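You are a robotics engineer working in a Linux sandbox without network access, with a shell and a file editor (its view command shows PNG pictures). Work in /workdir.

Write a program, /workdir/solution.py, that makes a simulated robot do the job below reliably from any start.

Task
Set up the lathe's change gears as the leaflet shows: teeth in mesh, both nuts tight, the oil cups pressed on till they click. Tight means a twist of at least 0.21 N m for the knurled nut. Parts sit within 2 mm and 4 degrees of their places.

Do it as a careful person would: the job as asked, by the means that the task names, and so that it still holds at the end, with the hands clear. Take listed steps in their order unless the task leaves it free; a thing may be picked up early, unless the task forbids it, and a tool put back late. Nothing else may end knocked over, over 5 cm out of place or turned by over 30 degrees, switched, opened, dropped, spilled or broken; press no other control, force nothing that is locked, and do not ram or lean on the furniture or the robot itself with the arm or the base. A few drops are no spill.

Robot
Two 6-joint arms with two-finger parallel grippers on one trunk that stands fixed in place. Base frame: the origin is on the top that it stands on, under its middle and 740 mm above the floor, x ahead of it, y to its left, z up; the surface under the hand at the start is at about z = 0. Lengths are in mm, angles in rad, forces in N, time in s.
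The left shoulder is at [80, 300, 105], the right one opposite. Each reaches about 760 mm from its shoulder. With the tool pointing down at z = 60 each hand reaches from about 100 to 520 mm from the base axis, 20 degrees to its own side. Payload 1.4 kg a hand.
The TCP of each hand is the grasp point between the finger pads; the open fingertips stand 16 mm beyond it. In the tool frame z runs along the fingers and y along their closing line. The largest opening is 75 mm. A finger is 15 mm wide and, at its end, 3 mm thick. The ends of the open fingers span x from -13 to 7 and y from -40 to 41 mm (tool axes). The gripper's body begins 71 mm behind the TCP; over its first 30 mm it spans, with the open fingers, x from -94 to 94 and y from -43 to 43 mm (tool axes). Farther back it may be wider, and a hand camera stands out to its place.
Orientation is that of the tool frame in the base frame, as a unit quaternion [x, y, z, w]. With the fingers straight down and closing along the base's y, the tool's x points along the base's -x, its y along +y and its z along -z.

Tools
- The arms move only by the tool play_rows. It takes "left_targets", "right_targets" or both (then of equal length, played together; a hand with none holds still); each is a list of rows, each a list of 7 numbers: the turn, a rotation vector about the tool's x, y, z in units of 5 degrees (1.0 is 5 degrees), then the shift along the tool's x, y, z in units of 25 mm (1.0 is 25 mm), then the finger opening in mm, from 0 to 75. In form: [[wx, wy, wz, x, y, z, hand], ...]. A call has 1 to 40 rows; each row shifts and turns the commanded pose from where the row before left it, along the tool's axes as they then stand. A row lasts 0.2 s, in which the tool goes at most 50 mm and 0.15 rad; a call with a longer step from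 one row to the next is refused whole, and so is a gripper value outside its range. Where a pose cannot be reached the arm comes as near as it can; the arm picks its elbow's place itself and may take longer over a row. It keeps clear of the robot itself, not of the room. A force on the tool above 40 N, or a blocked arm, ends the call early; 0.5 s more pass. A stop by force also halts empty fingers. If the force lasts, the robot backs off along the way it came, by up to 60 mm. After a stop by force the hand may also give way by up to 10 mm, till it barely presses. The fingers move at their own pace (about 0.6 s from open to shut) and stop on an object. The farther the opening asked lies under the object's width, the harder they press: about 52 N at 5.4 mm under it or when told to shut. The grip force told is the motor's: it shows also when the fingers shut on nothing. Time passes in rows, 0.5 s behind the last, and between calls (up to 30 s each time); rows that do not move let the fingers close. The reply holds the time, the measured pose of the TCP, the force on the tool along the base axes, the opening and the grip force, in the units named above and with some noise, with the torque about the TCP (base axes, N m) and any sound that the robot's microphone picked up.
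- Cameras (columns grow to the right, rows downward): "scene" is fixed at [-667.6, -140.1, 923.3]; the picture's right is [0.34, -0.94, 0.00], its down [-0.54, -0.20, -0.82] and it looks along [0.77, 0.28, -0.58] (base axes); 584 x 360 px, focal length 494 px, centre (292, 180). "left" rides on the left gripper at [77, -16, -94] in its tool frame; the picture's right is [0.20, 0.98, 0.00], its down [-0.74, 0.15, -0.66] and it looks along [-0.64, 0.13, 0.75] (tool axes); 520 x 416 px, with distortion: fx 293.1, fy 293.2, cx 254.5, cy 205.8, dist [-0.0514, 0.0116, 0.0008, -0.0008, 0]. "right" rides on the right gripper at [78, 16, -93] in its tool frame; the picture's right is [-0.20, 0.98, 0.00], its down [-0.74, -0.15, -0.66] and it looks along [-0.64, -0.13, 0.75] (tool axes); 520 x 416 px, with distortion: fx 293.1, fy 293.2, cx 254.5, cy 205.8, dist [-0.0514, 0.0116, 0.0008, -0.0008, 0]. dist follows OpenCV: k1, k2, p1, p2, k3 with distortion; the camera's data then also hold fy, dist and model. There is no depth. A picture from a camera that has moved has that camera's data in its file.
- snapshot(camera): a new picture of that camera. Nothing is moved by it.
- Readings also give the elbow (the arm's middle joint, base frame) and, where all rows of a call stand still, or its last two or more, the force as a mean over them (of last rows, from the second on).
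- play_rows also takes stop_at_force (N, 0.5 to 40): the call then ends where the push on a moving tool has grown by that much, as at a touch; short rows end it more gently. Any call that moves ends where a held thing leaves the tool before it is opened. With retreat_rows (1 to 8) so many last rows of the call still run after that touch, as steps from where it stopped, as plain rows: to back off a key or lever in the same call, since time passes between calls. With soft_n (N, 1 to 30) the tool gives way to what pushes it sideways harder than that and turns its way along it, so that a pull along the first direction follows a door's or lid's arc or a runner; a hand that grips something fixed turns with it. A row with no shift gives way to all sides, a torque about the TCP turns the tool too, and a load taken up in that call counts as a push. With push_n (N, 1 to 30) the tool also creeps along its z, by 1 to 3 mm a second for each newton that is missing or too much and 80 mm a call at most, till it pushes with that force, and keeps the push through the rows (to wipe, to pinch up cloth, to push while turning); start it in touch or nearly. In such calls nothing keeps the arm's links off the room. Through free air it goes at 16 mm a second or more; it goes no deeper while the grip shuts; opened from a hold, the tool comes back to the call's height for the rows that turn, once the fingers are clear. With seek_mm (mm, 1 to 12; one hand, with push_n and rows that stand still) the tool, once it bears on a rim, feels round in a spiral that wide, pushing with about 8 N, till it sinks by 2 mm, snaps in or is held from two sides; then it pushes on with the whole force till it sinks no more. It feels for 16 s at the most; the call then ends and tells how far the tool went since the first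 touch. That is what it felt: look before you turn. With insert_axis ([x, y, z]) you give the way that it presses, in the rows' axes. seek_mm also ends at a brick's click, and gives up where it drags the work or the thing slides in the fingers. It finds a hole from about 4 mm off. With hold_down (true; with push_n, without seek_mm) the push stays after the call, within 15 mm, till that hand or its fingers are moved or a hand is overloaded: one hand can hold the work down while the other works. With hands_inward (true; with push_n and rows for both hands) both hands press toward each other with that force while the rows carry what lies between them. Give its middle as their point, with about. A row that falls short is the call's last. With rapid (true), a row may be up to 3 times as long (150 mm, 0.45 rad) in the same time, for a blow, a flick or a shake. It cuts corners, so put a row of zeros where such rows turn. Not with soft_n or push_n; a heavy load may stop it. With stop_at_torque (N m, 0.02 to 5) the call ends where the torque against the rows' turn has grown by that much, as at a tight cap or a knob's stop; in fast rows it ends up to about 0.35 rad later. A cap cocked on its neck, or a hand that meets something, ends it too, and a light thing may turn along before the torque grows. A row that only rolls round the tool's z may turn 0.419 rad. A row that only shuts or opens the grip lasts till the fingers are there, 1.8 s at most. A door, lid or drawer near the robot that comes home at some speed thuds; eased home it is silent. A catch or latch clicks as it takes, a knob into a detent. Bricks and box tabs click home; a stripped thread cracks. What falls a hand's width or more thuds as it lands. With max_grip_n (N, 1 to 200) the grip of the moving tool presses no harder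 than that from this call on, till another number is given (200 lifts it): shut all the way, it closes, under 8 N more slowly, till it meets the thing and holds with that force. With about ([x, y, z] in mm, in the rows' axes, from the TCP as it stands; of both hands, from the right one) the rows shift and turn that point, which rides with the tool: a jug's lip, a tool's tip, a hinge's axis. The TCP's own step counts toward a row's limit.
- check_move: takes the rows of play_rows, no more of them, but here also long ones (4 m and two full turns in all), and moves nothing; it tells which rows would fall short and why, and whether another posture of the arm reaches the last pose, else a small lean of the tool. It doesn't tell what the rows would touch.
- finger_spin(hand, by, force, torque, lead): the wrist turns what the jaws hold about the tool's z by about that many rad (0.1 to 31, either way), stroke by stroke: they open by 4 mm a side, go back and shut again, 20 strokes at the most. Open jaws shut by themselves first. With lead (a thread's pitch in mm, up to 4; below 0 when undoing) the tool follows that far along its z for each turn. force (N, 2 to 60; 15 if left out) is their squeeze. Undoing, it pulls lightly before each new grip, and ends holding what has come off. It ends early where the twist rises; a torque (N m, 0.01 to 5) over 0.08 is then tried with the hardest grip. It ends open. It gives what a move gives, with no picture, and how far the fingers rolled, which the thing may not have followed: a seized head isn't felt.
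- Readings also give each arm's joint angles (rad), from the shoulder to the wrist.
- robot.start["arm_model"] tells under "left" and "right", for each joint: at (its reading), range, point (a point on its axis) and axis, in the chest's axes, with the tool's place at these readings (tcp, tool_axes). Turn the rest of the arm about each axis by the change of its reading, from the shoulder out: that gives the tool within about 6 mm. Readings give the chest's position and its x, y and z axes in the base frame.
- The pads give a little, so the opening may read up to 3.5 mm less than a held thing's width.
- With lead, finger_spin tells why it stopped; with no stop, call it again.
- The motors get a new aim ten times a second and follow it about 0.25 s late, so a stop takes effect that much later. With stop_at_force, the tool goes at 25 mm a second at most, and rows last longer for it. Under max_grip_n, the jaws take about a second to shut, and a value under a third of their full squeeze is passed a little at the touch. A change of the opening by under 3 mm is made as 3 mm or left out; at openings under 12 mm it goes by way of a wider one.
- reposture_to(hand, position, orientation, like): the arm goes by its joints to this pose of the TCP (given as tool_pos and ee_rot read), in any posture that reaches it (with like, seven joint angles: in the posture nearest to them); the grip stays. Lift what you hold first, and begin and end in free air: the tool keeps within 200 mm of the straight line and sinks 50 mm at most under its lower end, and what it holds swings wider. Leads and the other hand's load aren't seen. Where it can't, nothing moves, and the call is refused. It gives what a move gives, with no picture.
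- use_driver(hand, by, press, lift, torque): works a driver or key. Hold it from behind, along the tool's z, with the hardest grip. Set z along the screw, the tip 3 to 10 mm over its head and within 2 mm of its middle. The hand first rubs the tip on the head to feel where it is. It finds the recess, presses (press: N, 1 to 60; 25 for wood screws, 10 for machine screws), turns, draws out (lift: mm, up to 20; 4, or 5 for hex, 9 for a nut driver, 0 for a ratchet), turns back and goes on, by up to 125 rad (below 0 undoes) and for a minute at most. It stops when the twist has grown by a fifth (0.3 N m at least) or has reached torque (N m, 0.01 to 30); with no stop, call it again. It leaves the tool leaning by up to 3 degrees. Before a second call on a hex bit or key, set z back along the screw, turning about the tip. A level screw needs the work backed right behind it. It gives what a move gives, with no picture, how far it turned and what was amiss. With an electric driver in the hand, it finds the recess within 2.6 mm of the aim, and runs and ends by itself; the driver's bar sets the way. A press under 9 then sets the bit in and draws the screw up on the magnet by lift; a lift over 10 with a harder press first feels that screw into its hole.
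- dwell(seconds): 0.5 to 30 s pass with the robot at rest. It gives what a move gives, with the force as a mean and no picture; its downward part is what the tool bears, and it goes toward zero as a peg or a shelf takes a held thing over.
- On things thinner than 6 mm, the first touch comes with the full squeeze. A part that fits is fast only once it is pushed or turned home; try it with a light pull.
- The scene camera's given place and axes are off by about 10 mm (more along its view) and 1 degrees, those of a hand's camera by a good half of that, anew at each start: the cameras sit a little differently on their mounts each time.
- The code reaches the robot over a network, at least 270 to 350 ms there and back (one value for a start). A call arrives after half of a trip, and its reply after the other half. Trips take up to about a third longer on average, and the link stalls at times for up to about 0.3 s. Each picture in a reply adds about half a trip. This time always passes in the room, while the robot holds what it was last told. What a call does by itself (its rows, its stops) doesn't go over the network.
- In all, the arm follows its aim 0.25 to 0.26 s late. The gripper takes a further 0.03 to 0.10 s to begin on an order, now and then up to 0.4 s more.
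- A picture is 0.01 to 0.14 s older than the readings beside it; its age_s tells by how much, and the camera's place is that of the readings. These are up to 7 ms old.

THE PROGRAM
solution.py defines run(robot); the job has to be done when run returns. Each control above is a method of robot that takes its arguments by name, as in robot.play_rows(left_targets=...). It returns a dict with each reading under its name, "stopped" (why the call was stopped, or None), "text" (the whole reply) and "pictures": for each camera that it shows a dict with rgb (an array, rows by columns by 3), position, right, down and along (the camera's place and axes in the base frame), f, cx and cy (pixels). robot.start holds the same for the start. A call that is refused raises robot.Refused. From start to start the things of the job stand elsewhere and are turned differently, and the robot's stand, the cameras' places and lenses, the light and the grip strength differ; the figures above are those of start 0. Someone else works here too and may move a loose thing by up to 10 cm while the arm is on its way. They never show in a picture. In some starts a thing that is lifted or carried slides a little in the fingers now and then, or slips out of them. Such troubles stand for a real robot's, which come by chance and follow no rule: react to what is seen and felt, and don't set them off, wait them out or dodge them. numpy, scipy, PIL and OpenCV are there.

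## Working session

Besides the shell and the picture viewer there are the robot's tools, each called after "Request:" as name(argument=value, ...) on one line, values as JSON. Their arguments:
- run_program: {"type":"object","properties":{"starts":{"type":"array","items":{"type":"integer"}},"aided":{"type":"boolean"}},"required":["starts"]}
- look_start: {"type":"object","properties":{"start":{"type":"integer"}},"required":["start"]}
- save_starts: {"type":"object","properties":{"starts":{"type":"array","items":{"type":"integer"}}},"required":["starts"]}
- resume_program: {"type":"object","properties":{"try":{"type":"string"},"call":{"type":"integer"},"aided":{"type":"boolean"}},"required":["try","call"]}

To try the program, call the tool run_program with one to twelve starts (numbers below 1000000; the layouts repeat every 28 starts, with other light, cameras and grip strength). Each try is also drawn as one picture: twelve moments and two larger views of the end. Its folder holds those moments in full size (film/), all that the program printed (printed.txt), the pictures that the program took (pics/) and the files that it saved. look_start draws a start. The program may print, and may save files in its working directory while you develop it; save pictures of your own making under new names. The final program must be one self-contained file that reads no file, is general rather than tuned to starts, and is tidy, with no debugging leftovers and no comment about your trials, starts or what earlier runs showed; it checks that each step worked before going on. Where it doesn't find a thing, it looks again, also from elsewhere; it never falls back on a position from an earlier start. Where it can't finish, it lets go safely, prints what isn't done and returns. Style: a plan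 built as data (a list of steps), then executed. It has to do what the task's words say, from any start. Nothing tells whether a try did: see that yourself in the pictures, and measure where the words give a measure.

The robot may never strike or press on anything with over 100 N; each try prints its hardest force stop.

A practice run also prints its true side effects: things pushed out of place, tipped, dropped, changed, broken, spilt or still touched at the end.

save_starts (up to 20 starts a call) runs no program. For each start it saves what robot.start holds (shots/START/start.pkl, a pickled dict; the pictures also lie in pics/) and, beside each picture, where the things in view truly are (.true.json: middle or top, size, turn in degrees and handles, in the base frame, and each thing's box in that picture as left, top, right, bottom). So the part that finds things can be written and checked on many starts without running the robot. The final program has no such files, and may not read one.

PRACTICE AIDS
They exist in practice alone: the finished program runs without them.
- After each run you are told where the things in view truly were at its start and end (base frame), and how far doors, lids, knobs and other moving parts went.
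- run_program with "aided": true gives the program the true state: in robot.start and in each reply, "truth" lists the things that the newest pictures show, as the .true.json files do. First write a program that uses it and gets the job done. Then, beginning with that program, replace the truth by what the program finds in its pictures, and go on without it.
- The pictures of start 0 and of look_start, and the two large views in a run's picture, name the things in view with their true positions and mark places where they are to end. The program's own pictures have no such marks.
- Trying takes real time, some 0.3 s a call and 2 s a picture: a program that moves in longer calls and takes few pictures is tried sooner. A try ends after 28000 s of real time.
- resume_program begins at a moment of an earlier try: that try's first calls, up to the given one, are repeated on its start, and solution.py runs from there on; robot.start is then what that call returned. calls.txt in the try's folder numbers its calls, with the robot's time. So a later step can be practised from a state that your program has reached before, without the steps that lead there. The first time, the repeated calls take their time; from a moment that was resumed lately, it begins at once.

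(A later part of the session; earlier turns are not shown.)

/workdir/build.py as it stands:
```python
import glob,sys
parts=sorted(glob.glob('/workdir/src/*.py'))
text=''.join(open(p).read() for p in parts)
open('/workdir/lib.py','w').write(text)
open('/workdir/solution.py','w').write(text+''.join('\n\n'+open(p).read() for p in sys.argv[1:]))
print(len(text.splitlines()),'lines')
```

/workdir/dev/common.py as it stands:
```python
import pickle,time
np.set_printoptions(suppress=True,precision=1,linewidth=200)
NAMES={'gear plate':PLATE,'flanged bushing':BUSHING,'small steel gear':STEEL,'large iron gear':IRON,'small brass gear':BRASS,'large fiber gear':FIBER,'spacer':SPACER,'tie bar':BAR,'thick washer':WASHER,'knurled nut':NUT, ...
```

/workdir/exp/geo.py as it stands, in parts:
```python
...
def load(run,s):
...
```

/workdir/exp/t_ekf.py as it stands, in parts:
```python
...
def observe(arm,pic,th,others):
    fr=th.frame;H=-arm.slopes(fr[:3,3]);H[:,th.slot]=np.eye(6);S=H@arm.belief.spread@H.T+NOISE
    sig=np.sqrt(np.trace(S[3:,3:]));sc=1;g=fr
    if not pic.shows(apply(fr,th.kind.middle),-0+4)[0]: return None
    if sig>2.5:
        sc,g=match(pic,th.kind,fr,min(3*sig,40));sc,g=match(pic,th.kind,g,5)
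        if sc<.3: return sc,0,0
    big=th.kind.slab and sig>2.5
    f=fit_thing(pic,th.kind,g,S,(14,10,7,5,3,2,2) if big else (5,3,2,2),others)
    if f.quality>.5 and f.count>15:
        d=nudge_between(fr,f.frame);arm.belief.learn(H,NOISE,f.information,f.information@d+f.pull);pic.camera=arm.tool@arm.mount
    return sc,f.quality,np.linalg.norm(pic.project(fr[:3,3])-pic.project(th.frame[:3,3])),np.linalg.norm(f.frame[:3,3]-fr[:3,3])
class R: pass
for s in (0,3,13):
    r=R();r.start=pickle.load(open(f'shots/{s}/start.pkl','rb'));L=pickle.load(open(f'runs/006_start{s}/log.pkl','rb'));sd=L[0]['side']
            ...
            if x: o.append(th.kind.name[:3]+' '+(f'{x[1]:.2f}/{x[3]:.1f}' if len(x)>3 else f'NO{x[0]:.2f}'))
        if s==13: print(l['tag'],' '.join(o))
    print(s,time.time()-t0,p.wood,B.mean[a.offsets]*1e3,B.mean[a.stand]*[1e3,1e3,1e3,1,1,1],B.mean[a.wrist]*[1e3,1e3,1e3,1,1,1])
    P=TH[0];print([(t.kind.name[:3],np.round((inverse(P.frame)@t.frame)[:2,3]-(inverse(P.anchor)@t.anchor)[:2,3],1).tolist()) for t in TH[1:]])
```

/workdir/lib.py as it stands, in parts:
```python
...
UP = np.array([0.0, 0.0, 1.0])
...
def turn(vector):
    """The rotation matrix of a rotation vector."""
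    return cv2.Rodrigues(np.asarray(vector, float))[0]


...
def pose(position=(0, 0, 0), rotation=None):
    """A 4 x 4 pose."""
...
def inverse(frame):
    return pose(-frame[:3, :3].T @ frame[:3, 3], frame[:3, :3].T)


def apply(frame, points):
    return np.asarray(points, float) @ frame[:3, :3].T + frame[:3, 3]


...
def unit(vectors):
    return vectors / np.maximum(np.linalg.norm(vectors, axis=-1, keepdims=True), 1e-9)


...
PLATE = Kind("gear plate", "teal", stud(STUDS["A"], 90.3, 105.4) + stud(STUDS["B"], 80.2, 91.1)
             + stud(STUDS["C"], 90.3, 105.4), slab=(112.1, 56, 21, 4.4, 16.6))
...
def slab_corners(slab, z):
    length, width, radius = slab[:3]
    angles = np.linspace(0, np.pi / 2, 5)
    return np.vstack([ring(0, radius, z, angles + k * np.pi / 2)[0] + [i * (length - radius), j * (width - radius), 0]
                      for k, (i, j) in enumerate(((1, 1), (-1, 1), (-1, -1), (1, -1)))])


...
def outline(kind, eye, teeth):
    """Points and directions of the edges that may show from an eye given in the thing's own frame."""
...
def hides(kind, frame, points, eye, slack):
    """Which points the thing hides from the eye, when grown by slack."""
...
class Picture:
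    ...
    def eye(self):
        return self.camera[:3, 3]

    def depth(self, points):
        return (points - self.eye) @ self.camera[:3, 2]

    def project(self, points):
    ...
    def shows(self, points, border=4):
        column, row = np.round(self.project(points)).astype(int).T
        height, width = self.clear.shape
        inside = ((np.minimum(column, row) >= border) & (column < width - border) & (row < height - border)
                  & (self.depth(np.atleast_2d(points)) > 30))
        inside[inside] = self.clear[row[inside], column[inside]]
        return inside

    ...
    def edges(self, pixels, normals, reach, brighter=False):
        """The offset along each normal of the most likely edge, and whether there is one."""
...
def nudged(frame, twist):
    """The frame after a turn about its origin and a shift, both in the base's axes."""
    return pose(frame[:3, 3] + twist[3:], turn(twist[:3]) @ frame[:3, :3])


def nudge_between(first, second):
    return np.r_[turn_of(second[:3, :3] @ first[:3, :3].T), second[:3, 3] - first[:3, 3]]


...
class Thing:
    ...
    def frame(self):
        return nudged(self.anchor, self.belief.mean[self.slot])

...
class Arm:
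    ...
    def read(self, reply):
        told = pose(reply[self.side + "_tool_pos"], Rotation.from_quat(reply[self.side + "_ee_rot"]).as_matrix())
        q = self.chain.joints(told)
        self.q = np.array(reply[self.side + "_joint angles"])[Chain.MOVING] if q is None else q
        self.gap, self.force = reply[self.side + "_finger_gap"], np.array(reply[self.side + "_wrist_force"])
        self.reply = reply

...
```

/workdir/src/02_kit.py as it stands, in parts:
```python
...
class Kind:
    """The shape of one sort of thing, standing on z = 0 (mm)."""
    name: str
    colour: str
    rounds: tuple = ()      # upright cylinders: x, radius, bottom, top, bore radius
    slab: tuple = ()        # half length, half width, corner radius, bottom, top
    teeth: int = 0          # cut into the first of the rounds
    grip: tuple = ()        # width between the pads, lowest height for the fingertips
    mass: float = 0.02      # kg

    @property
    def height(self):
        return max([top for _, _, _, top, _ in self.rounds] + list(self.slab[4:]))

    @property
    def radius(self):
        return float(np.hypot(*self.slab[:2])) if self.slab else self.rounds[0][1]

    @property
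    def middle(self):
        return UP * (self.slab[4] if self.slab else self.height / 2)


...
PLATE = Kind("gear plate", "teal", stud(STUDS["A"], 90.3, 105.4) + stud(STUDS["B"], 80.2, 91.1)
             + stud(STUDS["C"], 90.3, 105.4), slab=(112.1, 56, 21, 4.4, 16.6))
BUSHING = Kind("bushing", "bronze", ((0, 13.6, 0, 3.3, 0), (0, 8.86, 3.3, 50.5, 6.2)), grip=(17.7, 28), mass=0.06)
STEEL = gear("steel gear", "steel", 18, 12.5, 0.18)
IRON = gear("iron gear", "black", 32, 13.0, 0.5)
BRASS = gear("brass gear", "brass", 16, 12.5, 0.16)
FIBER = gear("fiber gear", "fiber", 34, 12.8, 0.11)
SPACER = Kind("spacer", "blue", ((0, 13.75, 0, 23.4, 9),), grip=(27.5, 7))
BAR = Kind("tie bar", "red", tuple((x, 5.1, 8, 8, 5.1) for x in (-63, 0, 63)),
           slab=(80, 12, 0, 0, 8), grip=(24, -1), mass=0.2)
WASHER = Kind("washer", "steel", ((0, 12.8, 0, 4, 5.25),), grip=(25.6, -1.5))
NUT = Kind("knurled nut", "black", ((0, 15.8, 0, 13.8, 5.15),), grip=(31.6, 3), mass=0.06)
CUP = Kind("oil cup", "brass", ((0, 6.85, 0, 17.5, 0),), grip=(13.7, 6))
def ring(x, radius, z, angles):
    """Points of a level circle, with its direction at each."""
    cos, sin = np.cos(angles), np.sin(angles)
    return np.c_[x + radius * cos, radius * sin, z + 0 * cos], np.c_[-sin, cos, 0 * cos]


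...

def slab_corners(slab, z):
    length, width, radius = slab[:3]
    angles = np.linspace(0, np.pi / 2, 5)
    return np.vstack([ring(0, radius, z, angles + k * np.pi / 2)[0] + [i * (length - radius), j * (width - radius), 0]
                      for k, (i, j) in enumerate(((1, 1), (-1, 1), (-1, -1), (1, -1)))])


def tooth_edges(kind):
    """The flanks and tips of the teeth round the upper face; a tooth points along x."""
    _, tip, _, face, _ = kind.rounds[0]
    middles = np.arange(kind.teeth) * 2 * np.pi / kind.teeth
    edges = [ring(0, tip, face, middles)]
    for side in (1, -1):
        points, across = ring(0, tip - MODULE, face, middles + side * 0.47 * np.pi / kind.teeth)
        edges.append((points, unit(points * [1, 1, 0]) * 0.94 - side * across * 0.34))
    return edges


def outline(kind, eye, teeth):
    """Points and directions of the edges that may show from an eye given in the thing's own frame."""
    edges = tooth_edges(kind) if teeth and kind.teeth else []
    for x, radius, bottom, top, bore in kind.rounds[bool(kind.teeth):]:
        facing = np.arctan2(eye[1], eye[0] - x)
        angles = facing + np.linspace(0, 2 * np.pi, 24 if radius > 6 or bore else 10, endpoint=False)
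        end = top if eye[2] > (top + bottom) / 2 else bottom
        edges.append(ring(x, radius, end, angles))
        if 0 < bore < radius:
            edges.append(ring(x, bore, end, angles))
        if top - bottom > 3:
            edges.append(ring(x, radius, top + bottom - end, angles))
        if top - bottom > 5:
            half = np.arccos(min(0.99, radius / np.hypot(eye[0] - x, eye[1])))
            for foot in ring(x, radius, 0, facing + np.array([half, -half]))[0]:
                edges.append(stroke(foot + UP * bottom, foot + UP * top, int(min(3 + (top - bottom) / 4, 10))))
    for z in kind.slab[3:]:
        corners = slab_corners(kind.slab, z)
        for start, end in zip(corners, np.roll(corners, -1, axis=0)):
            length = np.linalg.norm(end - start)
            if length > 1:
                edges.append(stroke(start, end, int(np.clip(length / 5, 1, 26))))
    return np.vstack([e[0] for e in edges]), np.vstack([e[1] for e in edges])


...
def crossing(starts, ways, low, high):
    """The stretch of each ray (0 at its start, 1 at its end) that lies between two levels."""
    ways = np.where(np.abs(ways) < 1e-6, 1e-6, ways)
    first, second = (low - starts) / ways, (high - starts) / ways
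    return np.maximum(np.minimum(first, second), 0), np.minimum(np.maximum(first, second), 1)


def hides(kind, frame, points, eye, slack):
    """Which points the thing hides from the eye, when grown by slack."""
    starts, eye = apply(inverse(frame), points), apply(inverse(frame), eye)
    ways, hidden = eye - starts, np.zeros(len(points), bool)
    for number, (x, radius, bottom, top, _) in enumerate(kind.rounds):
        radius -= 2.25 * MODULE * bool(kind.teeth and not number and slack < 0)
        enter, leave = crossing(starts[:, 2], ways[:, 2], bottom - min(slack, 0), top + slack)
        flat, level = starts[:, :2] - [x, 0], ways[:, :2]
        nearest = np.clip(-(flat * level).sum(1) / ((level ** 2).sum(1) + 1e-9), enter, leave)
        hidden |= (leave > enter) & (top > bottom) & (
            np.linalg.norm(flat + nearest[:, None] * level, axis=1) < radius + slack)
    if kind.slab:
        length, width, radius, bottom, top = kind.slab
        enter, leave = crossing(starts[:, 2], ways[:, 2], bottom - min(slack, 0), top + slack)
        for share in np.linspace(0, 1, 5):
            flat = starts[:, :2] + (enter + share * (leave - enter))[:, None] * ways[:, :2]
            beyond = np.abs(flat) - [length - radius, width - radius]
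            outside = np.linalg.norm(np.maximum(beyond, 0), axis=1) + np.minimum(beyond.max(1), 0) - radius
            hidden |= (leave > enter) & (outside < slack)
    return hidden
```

```bash
cd /workdir && cat >> dev/common.py <<'E'
def overlay(pic,items,sc=2,teeth=True,crop=None,text=''):
    im=cv2.resize(pic.rgb[:,:,::-1],None,fx=sc,fy=sc,interpolation=cv2.INTER_CUBIC)
    for kind,fr in items:
        P,D=outline(kind,apply(inverse(fr),pic.eye),teeth);P=apply(fr,P);ok=pic.shows(P)&~hides(kind,fr,P,pic.eye,-.1)
        for k2,f2 in items:
            if f2 is not fr: ok&=~hides(k2,f2,P,pic.eye,.3)
        for u in pic.project(P[ok]): cv2.circle(im,tuple(np.round((u+.5)*sc-.5).astype(int).tolist()),1,(0,255,0),-1)
    if crop is not None:
        u=np.clip(np.round(pic.project(crop[0])[0]*sc).astype(int),crop[1],np.array(im.shape[1::-1])-crop[1]);im=im[u[1]-crop[1]:u[1]+crop[1],u[0]-crop[1]:u[0]+crop[1]]
    im=np.ascontiguousarray(im[::-1,::-1]);cv2.putText(im,text,(4,16),0,.5,(0,255,255),1);return im
def sheet(ims,path,cols):
    ims=list(ims)+[ims[0]*0]*(-len(ims)%cols);cv2.imwrite(path,np.vstack([np.hstack(ims[k:k+cols]) for k in range(0,len(ims),cols)]))
E
python - <<'E'
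s=open('/workdir/exp/t_ekf.py').read()
s=s.replace("for s in (0,3,13):","IM=[]\nfor s in (13,):").replace("        if s==13: print(l['tag'],' '.join(o))","        IM.append(overlay(p,[(t.kind,t.frame) for t in TH],1.5))")
s+="\nsheet([IM[i] for i in (14,18,20,7)],'view/a.png',2)"
exec(s)
E
```

```text
13 7.120654821395874 [ 0.1 -0.3  4.8] [-13.4  10.7 -10.5 -33.6 -85.7  35.7] [-14.7 -25.1  -3.4  -3.8  -4.   -0.7] [ 7.7 -6.9  2.6 -1.2  0.5  1.3]
[('bus', [-2.4, 1.7]), ('bus', [-1.4, -0.5]), ('bus', [-1.5, 2.4]), ('ste', [-0.8, -0.5]), ('iro', [2.7, -0.4]), ('bra', [-0.9, 0.8]), ('fib', [-1.0, 0.9]), ('spa', [0.5, -0.7]), ('tie', [0.4, 1.1]), ('was', [0.7, -0.2]), ('was', [1.1, -0.3]), ('knu', [-0.9, -1.4]), ('oil', [-1.9, 2.5]), ('oil', [0.9, -1.2]), ('oil', [-0.4, -0.7]), ('spa', [1.0, -2.4]), ('knu', [-0.7, -1.4])]
```

View /workdir/view/a.png

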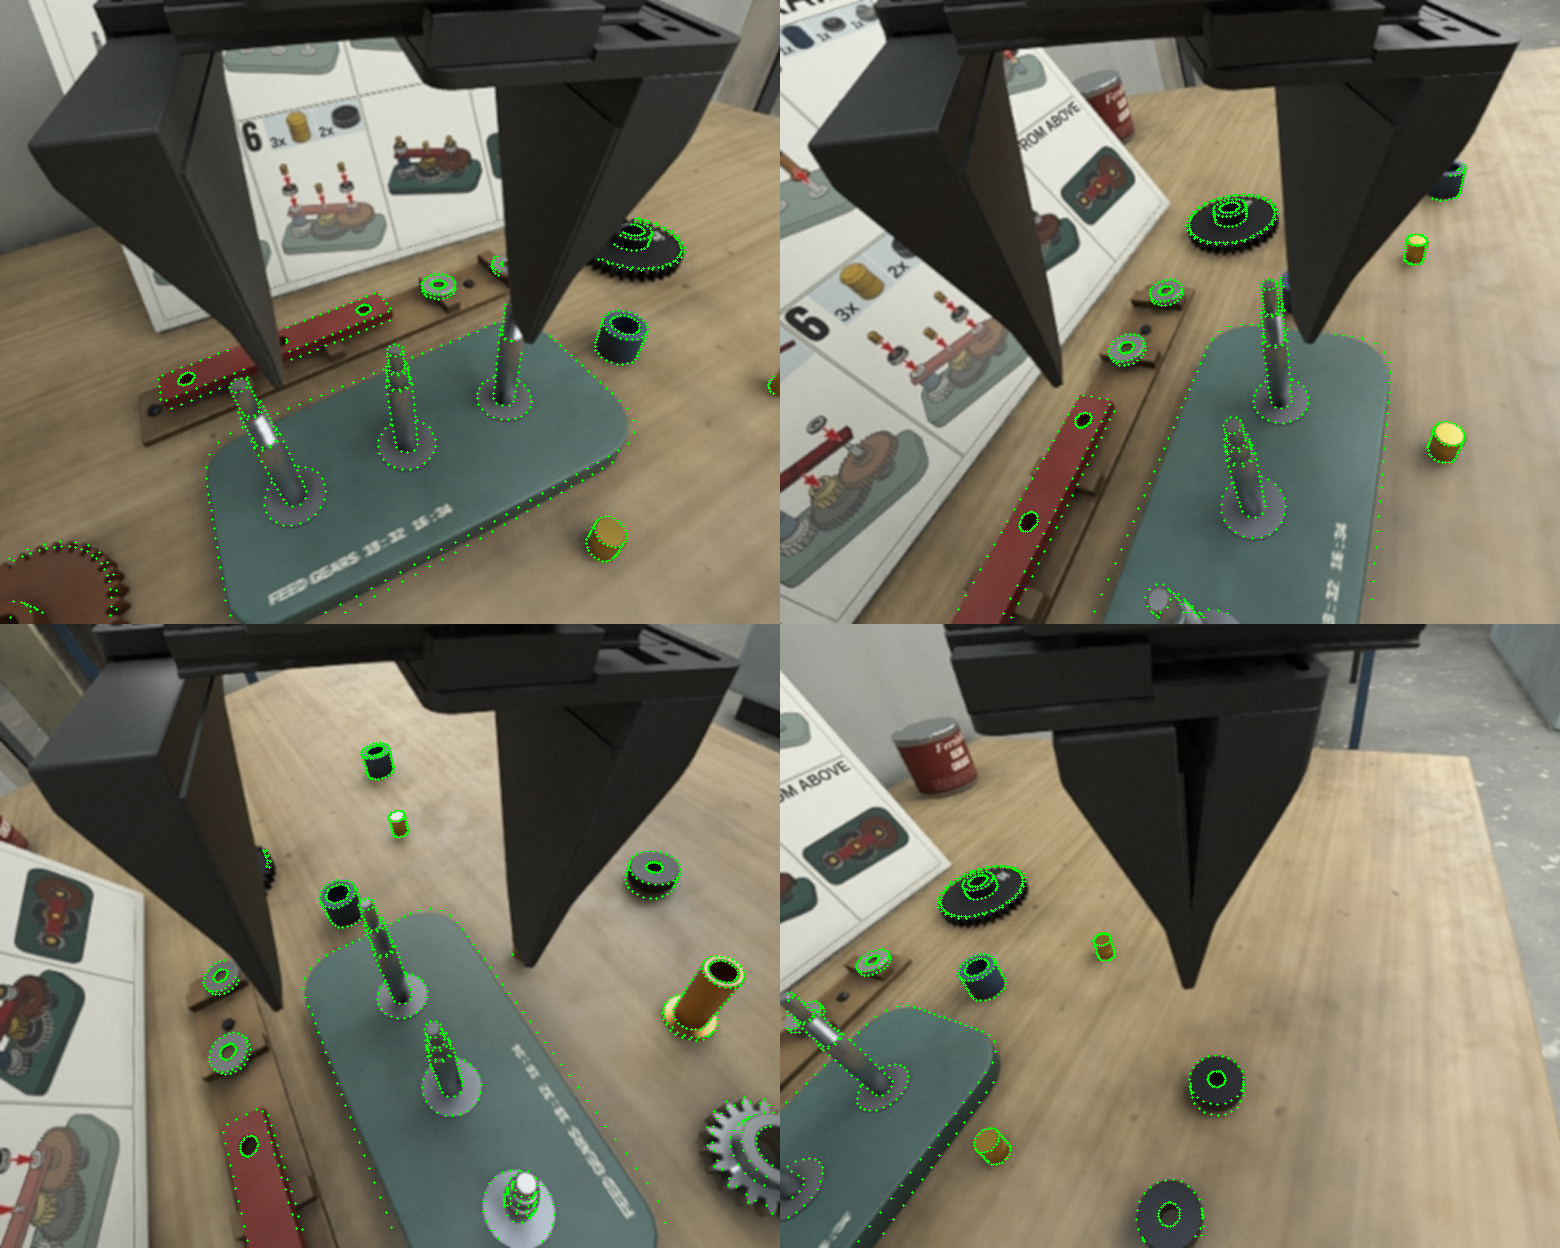

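```bash
cd /workdir && python - <<'E'
import pickle,collections
A=pickle.load(open('allt.pkl','rb'))
S=collections.defaultdict(collections.Counter)
for k in A:
    for t in A[k].values(): S[t['name']][tuple(t['size'])]+=1
for n in S: print(n,dict(S[n]))
print([(k,t['size'][:2]) for k in A for t in A[k].values() if t['name']=='gear plate'])
E
```

```text
gear plate {(225.0, 114.0, 106.0): 28}
flanged bushing {(27.0, 27.0, 51.0): 83}
small steel gear {(50.0, 49.0, 24.0): 28}
large iron gear {(85.0, 85.0, 28.0): 28}
small brass gear {(45.0, 45.0, 24.0): 28}
large fiber gear {(90.0, 90.0, 24.0): 28}
spacer {(27.0, 27.0, 24.0): 56}
tie bar {(160.0, 24.0, 8.0): 28}
thick washer {(25.0, 25.0, 4.0): 52}
knurled nut {(31.0, 31.0, 14.0): 53}
oil cup {(15.0, 15.0, 18.0): 40}
gear grease tin {(87.0, 87.0, 85.0): 1}
[(0, [225.0, 114.0]), (1, [225.0, 114.0]), (2, [225.0, 114.0]), (3, [225.0, 114.0]), (4, [225.0, 114.0]), (5, [225.0, 114.0]), (6, [225.0, 114.0]), (7, [225.0, 114.0]), (8, [225.0, 114.0]), (9, [225.0, 114.0]), (10, [225.0, 114.0]), (11, [225.0, 114.0]), (12, [225.0, 114.0]), (13, [225.0, 114.0]), (14, [225.0, 114.0]), (15, [225.0, 114.0]), (16, [225.0, 114.0]), (17, [225.0, 114.0]), (18, [225.0, 114.0]), (19, [225.0, 114.0]), (20, [225.0, 114.0]), (21, [225.0, 114.0]), (22, [225.0, 114.0]), (23, [225.0, 114.0]), (24, [225.0, 114.0]), (25, [225.0, 114.0]), (26, [225.0, 114.0]), (27, [225.0, 114.0])]
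```

```bash
cd /workdir && python - <<'E'
s=open('/workdir/exp/t_ekf.py').read()
s=s.replace("for s in (0,3,13):","IM=[]\nfor s in (0,3,13):").replace("        if s==13: print(l['tag'],' '.join(o))","""        if l is L[10] or l is L[15]:
            g=np.mgrid[-80:80:.5,-135:135:.5];P=apply(TH[0].frame,np.c_[g[1].ravel(),-g[0].ravel(),0*g[0].ravel()+16.6]);u=p.project(P).reshape(g[0].shape+(2,)).astype(np.float32)
            im=cv2.remap(p.rgb[:,:,::-1],u[...,0],u[...,1],cv2.INTER_LINEAR)
            for c in slab_corners(PLATE.slab,0): cv2.circle(im,(int((c[0]+135)*2),int((80-c[1])*2)),1,(0,255,0),-1)
            IM.append(im)""")
s+="\nsheet([IM[i] for i in (1,4,7,2,5,8)],'view/a.png',3)"
exec(s)
E
```

```text
0 5.501928806304932 [ 0.2 -0.3  5. ] [ -0.8  10.1  -1.5  17.7  -4.4 -17. ] [  2.3 -14.7   0.2   1.1  -0.4  -0.4] [-1.4 -1.9 28.  -0.3  1.   1.4]
[('bus', [1.2, -1.7]), ('bus', [0.2, -0.8]), ('bus', [1.0, -0.6]), ('ste', [0.0, -1.8]), ('iro', [1.2, 1.3]), ('bra', [0.3, -0.8]), ('fib', [-0.2, -0.5]), ('spa', [0.7, 1.4]), ('spa', [-0.1, 2.5]), ('tie', [-0.4, 0.9]), ('was', [-0.1, 0.9]), ('was', [-0.6, 1.0]), ('knu', [1.2, 0.2]), ('knu', [-0.2, 2.2]), ('oil', [0.4, 2.9]), ('oil', [1.0, 0.2]), ('oil', [-0.5, -1.5])]
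3 4.47733211517334 [ 0.1 -0.2  5. ] [  6.8  -0.2  -5.7 -20.7  21.7   0.6] [ 2.3 -9.6 -1.7 -3.   0.2  0. ] [ -1.5  -3.2 -33.   -0.5  -1.1   1.4]
[('bus', [-0.8, -1.0]), ('bus', [-1.5, -0.0]), ('bus', [0.1, 0.5]), ('ste', [-2.6, 0.3]), ('iro', [0.9, 0.5]), ('bra', [-0.1, 0.6]), ('fib', [-1.8, 1.2]), ('spa', [0.8, 0.4]), ('spa', [1.0, 0.9]), ('was', [0.0, 0.2]), ('was', [0.5, 0.3]), ('knu', [-0.3, -1.2]), ('knu', [0.4, -0.3]), ('oil', [-2.3, -0.6]), ('oil', [2.8, -2.9]), ('tie', [0.3, 0.3]), ('oil', [-1.9, -0.1])]
13 4.622554063796997 [ 0.1 -0.3  4.8] [-13.4  10.7 -10.5 -33.6 -85.7  35.7] [-14.7 -25.1  -3.4  -3.8  -4.   -0.7] [ 7.7 -6.9  2.6 -1.2  0.5  1.3]
[('bus', [-2.4, 1.7]), ('bus', [-1.4, -0.5]), ('bus', [-1.5, 2.4]), ('ste', [-0.8, -0.5]), ('iro', [2.7, -0.4]), ('bra', [-0.9, 0.8]), ('fib', [-1.0, 0.9]), ('spa', [0.5, -0.7]), ('tie', [0.4, 1.1]), ('was', [0.7, -0.2]), ('was', [1.1, -0.3]), ('knu', [-0.9, -1.4]), ('oil', [-1.9, 2.5]), ('oil', [0.9, -1.2]), ('oil', [-0.4, -0.7]), ('spa', [1.0, -2.4]), ('knu', [-0.7, -1.4])]
```

View /workdir/view/a.png

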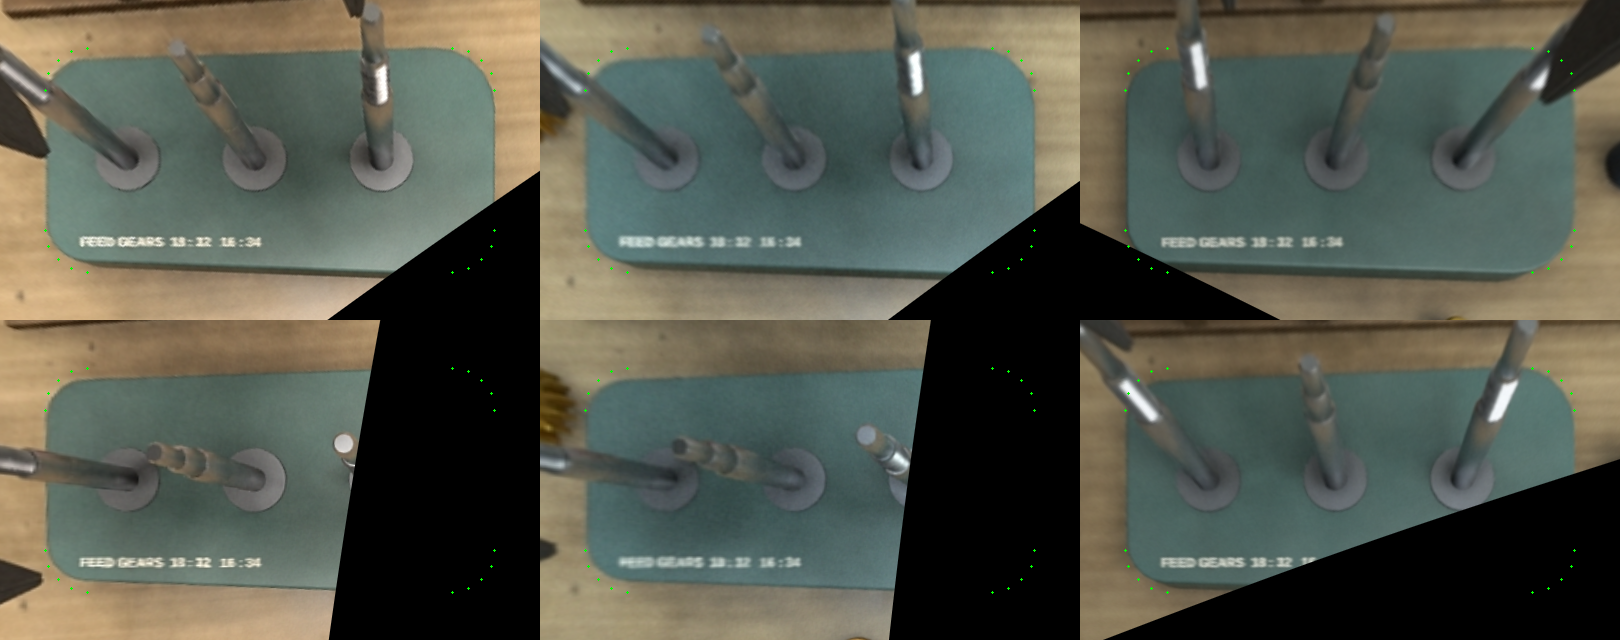

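```bash
cd /workdir && python - <<'E'
s=open('src/02_kit.py').read()
s=s.replace('''    slab: tuple = ()        # half length, half width, corner radius, bottom, top
''','''    slab: tuple = ()        # bottom, top, then for each end: x, half width, corner radius
''')
s=s.replace("+ list(self.slab[4:]))","+ list(self.slab[1:2]))")
s=s.replace("float(np.hypot(*self.slab[:2])) if","float(np.hypot(*self.slab[3][:2])) if")
s=s.replace("UP * (self.slab[4] if","UP * (self.slab[1] if")
s=s.replace("slab=(112.1, 56, 21, 4.4, 16.6)","slab=(4.4, 16.6, (-112.1, 50, 22), (112.1, 56.5, 28))")
s=s.replace("slab=(80, 12, 0, 0, 8)","slab=(0, 8, (-80, 12, 0.1), (80, 12, 0.1))")
a=s.index("def slab_corners");b=s.index("def tooth_edges")
s=s[:a]+'''def slab_corners(slab, z):
    corners, (back, front) = [], slab[2:]
    for quarter, ((x, width, radius), side) in enumerate(((front, 1), (back, 1), (back, -1), (front, -1))):
        angles = (quarter + np.linspace(0.05, 0.95, 7 if radius > 1 else 1)) * np.pi / 2
        corners.append(ring(x - np.sign(x) * radius, radius, z, angles)[0] + [0, side * (width - radius), 0])
    return np.vstack(corners)


'''+s[b:]
s=s.replace("for z in kind.slab[3:]","for z in kind.slab[:2]")
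a=s.index("    if kind.slab:\n        length, width")
s=s[:a]+'''    if kind.slab:
        enter, leave = crossing(starts[:, 2], ways[:, 2], kind.slab[0] - min(slack, 0), kind.slab[1] + slack)
        corners = slab_corners(kind.slab, 0)
        outward = unit(np.cross(np.roll(corners, -1, axis=0) - corners, UP))
        enters, leaves = crossing(starts @ outward.T, ways @ outward.T, -1e4, (corners * outward).sum(1) + slack)
        hidden |= np.minimum(leave, leaves.min(1)) > np.maximum(enter, enters.max(1))
    return hidden
'''
open('src/02_kit.py','w').write(s)
E
python build.py && cat > exp/t_geo.py <<'E'
s=open('/workdir/exp/t_ekf.py').read()
s=s.replace("for s in (0,3,13):","VW=[]\nfor s in (0,3,13):").replace("        if s==13: print(l['tag'],' '.join(o))","        VW.append((s,p,TH))").replace("if not pic.shows(apply(fr,th.kind.middle),-0+4)[0]: return None","if not pic.shows(apply(fr,th.kind.middle))[0] and (sig>2.5 or th.kind is not PLATE): return None").replace("    P=TH[0];print","    P=TH[0];0 and print")
exec(s)
VW=[v for i,v in enumerate(VW) if i%34>=4]
from dataclasses import replace
g=dict(z0=4.4,z1=16.6,xa=-112.1,wa=50,ra=22,xc=112.1,wc=56.5,rc=28,sa=-70.5,sd=63,dr=15.5,seat=18.5,shr=5.95,shz=70.4,thr=4.87,thz=90.3,tr=3.45,top=105.4,bz=80.2,bt=91.1,
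 bfr=13.6,bfh=3.3,br=8.86,bh=50.5,bb=6.2,spr=13.75,sph=23.4,spb=9,nr=15.8,nh=13.8,nb=5.15,cr=6.85,ch=17.5,wr=12.8,wb=5.25,wh=4,barb=5.1,bard=63,barl=80,barw=12,barh=8,
 **{f'{k}{n}':v for k in('st','ir','bs','fi') for n,v in(('f',12.7),('hr',15),('h',23.7),('b',9),('t',0))})
def kinds(g):
    G=type('G',(),g);st=lambda x,n,t:((x,G.dr,G.z1,G.seat,0),(x,G.shr,G.seat,G.shz,0),(x,G.thr,G.shz,n,0),(x,G.tr,n,t,0))
    o={PLATE:replace(PLATE,rounds=st(G.sa,G.thz,G.top)+st(G.sa+G.sd,G.bz,G.bt)+st(G.sa+2*G.sd,G.thz,G.top),slab=(G.z0,G.z1,(G.xa,G.wa,G.ra),(G.xc,G.wc,G.rc))),
    BUSHING:replace(BUSHING,rounds=((0,G.bfr,0,G.bfh,0),(0,G.br,G.bfh,G.bh,G.bb))),SPACER:replace(SPACER,rounds=((0,G.spr,0,G.sph,G.spb),)),NUT:replace(NUT,rounds=((0,G.nr,0,G.nh,G.nb),)),CUP:replace(CUP,rounds=((0,G.cr,0,G.ch,0),)),WASHER:replace(WASHER,rounds=((0,G.wr,0,G.wh,G.wb),)),
    BAR:replace(BAR,rounds=tuple((k*G.bard,G.barb,G.barh,G.barh,G.barb) for k in(-1,0,1)),slab=(0,G.barh,(-G.barl,G.barw,.1),(G.barl,G.barw,.1)))}
    for k,K in(('st',STEEL),('ir',IRON),('bs',BRASS),('fi',FIBER)): o[K]=replace(K,rounds=((0,K.rounds[0][1]+g[k+'t'],0,g[k+'f'],0),(0,g[k+'hr'],g[k+'f'],g[k+'h'],g[k+'b'])))
    return o
keys=list(g);g0=dict(g);allT=list({id(t):t for v in VW for t in v[2]}.values());F={id(t):t.anchor.copy() for t in allT}
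# move to the truth frame
for s in(0,3,13):
    TH=[v[2] for v in VW if v[0]==s][0];X=np.array([t.frame[:3,3] for t in TH]);Y=np.array([t.anchor[:3,3] for t in TH]);a,b=(X-X.mean(0))@[1,1j,0],(Y-Y.mean(0))@[1,1j,0];R_=turn(UP*np.angle((b*a.conj()).sum()));M=pose(Y.mean(0)-R_@X.mean(0),R_)
    for v in VW:
        if v[0]==s: v[1].camera=M@v[1].camera
    for t in TH: F[id(t)]=M@t.frame
ng=len(keys);n=ng+6*len(VW)+6*len(allT);ti={id(t):ng+6*len(VW)+6*i for i,t in enumerate(allT)}
for it,reach in enumerate((5,4,3,2,2,2,2)):
    K0=kinds(g);KD=[kinds({**g,k:g[k]+1e-3}) for k in keys];H=np.zeros((n,n));b=np.zeros(n);Q={}
    for vi,(s,p,TH) in enumerate(VW):
        for t in TH:
            fr=F[id(t)];k=K0[t.kind];eye=apply(inverse(fr),p.eye)
            if p.depth(fr[:3,3])>330: continue
            P,D=outline(k,eye,it>1);Pw=apply(fr,P);ok=p.shows(Pw)&~hides(k,fr,Pw,p.eye,-.1)
            for u in TH:
                if u is not t and ok.any() and np.linalg.norm(F[id(u)][:3,3]-fr[:3,3])<200: ok[ok]=~hides(K0[u.kind],F[id(u)],Pw[ok],p.eye,1)
            if ok.sum()<8: continue
            Pw=Pw[ok];u=p.project(Pw);al=unit(p.project(Pw+.1*D[ok]@fr[:3,:3].T)-u);nn=np.c_[al[:,1],-al[:,0]];off,fd=p.edges(u,nn,np.full(len(u),float(reach)))
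            sl=np.column_stack([((p.project(Pw+.1*ax)-u)*nn).sum(1)*10 for ax in np.eye(3)]);J=np.zeros((len(u),ng+12))
            for j,kd in enumerate(KD):
                if kd[t.kind]!=k:
                    P2=outline(kd[t.kind],eye,it>1)[0]
                    if len(P2)==len(P): J[:,j]=(((P2-P)[ok]@fr[:3,:3].T)*sl).sum(1)*1e3
            J[:,ng:ng+6]=-np.c_[np.cross(Pw-p.eye,sl),sl];J[:,ng+6:]=np.c_[np.cross(Pw-fr[:3,3],sl),sl];w=fd/(1+(off/(reach/5))**2)/.8**2
            ix=np.r_[0:ng,ng+6*vi:ng+6*vi+6,ti[id(t)]:ti[id(t)]+6];H[np.ix_(ix,ix)]+=J.T@(w[:,None]*J);b[ix]+=J.T@(w*off);Q.setdefault(t.kind.name,[]).append(np.mean(fd&(np.abs(off)<.7)))
    H[range(ng),range(ng)]+=1/4;b[:ng]+=np.array([g0[k]-g[k] for k in keys])/4
    for vi in range(len(VW)): i=np.arange(6)+ng+6*vi;H[i,i]+=np.array([.005]*3+[1.5]*3)**-2.
    for t in allT:
        i=np.arange(6)+ti[id(t)];w=np.array([.001,.001,.01,.3,.3,.3 if t.kind in(BAR,WASHER) else .02])**-2.;H[i,i]+=w;b[i]+=w*nudge_between(F[id(t)],t.anchor)
    dx=np.linalg.solve(H,b)
    for j,k in enumerate(keys): g[k]+=dx[j]
    for vi,v in enumerate(VW): v[1].camera=nudged(v[1].camera,dx[ng+6*vi:ng+6*vi+6])
    for t in allT: F[id(t)]=nudged(F[id(t)],dx[ti[id(t)]:ti[id(t)]+6])
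print({k:round(float(v),2) for k,v in g.items()});print({k:round(float(np.median(v)),2) for k,v in Q.items()});print([round(F[id(t)][2,3],2) for t in allT if t.kind in(BAR,WASHER)])
K0=kinds(g);sheet([overlay(VW[i][1],[(K0[t.kind],F[id(t)]) for t in VW[i][2]],1.5) for i in(10,44,76,14)],'view/a.png',2)
E
python exp/t_geo.py
```

```text
740 lines
0 5.441190242767334 [ 0.2 -0.3  5. ] [  0.    7.3   2.3  12.   -4.3 -11.4] [  3.4 -14.1  -0.    1.3  -0.3  -0.1] [-1.2 -0.7 33.7 -0.4  1.3  0.8]
3 5.544337272644043 [ 0.1 -0.2  5. ] [  8.6   1.2  -6.7 -22.5  21.9   4.1] [ 2.7 -8.6 -2.1 -2.7  0.5 -1.4] [ -1.3  -3.3 -29.1  -0.5  -0.9  -0.6]
13 4.295133829116821 [ 0.1 -0.3  4.8] [ -4.6   4.7  -2.4 -40.8 -84.6  27.2] [-17.3 -22.5  -1.1  -3.1  -4.7  -2.1] [ 7.9 -4.3 11.9 -1.7  0.7 -0.8]
{'z0': 0.65, 'z1': 15.45, 'xa': -112.57, 'wa': 50.49, 'ra': 20.25, 'xc': 112.15, 'wc': 56.8, 'rc': 30.52, 'sa': -70.64, 'sd': 63.01, 'dr': 15.53, 'seat': 17.65, 'shr': 5.91, 'shz': 69.92, 'thr': 4.87, 'thz': 88.46, 'tr': 3.44, 'top': 104.6, 'bz': 80.33, 'bt': 90.4, 'bfr': 13.8, 'bfh': 2.31, 'br': 8.77, 'bh': 49.68, 'bb': 6.11, 'spr': 13.79, 'sph': 22.64, 'spb': 8.97, 'nr': 15.65, 'nh': 13.09, 'nb': 5.06, 'cr': 6.77, 'ch': 16.65, 'wr': 13.0, 'wb': 5.19, 'wh': 2.81, 'barb': 4.97, 'bard': 63.0, 'barl': 79.96, 'barw': 12.07, 'barh': 7.21, 'stf': 11.33, 'sthr': 14.92, 'sth': 22.59, 'stb': 9.07, 'stt': -0.37, 'irf': 11.64, 'irhr': 14.58, 'irh': 22.64, 'irb': 8.7, 'irt': 0.02, 'bsf': 11.37, 'bshr': 14.95, 'bsh': 22.65, 'bsb': 8.96, 'bst': -0.3, 'fif': 11.48, 'fihr': 14.73, 'fih': 22.67, 'fib': 8.91, 'fit': -0.06}
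{'gear plate': 0.78, 'bushing': 0.77, 'oil cup': 0.8, 'knurled nut': 0.8, 'iron gear': 0.59, 'spacer': 0.97, 'washer': 0.94, 'tie bar': 0.97, 'fiber gear': 0.64, 'brass gear': 0.79, 'steel gear': 0.85}
[np.float64(15.06), np.float64(15.01), np.float64(14.85), np.float64(15.03), np.float64(14.96), np.float64(14.9), np.float64(14.88), np.float64(15.04), np.float64(15.08)]
```

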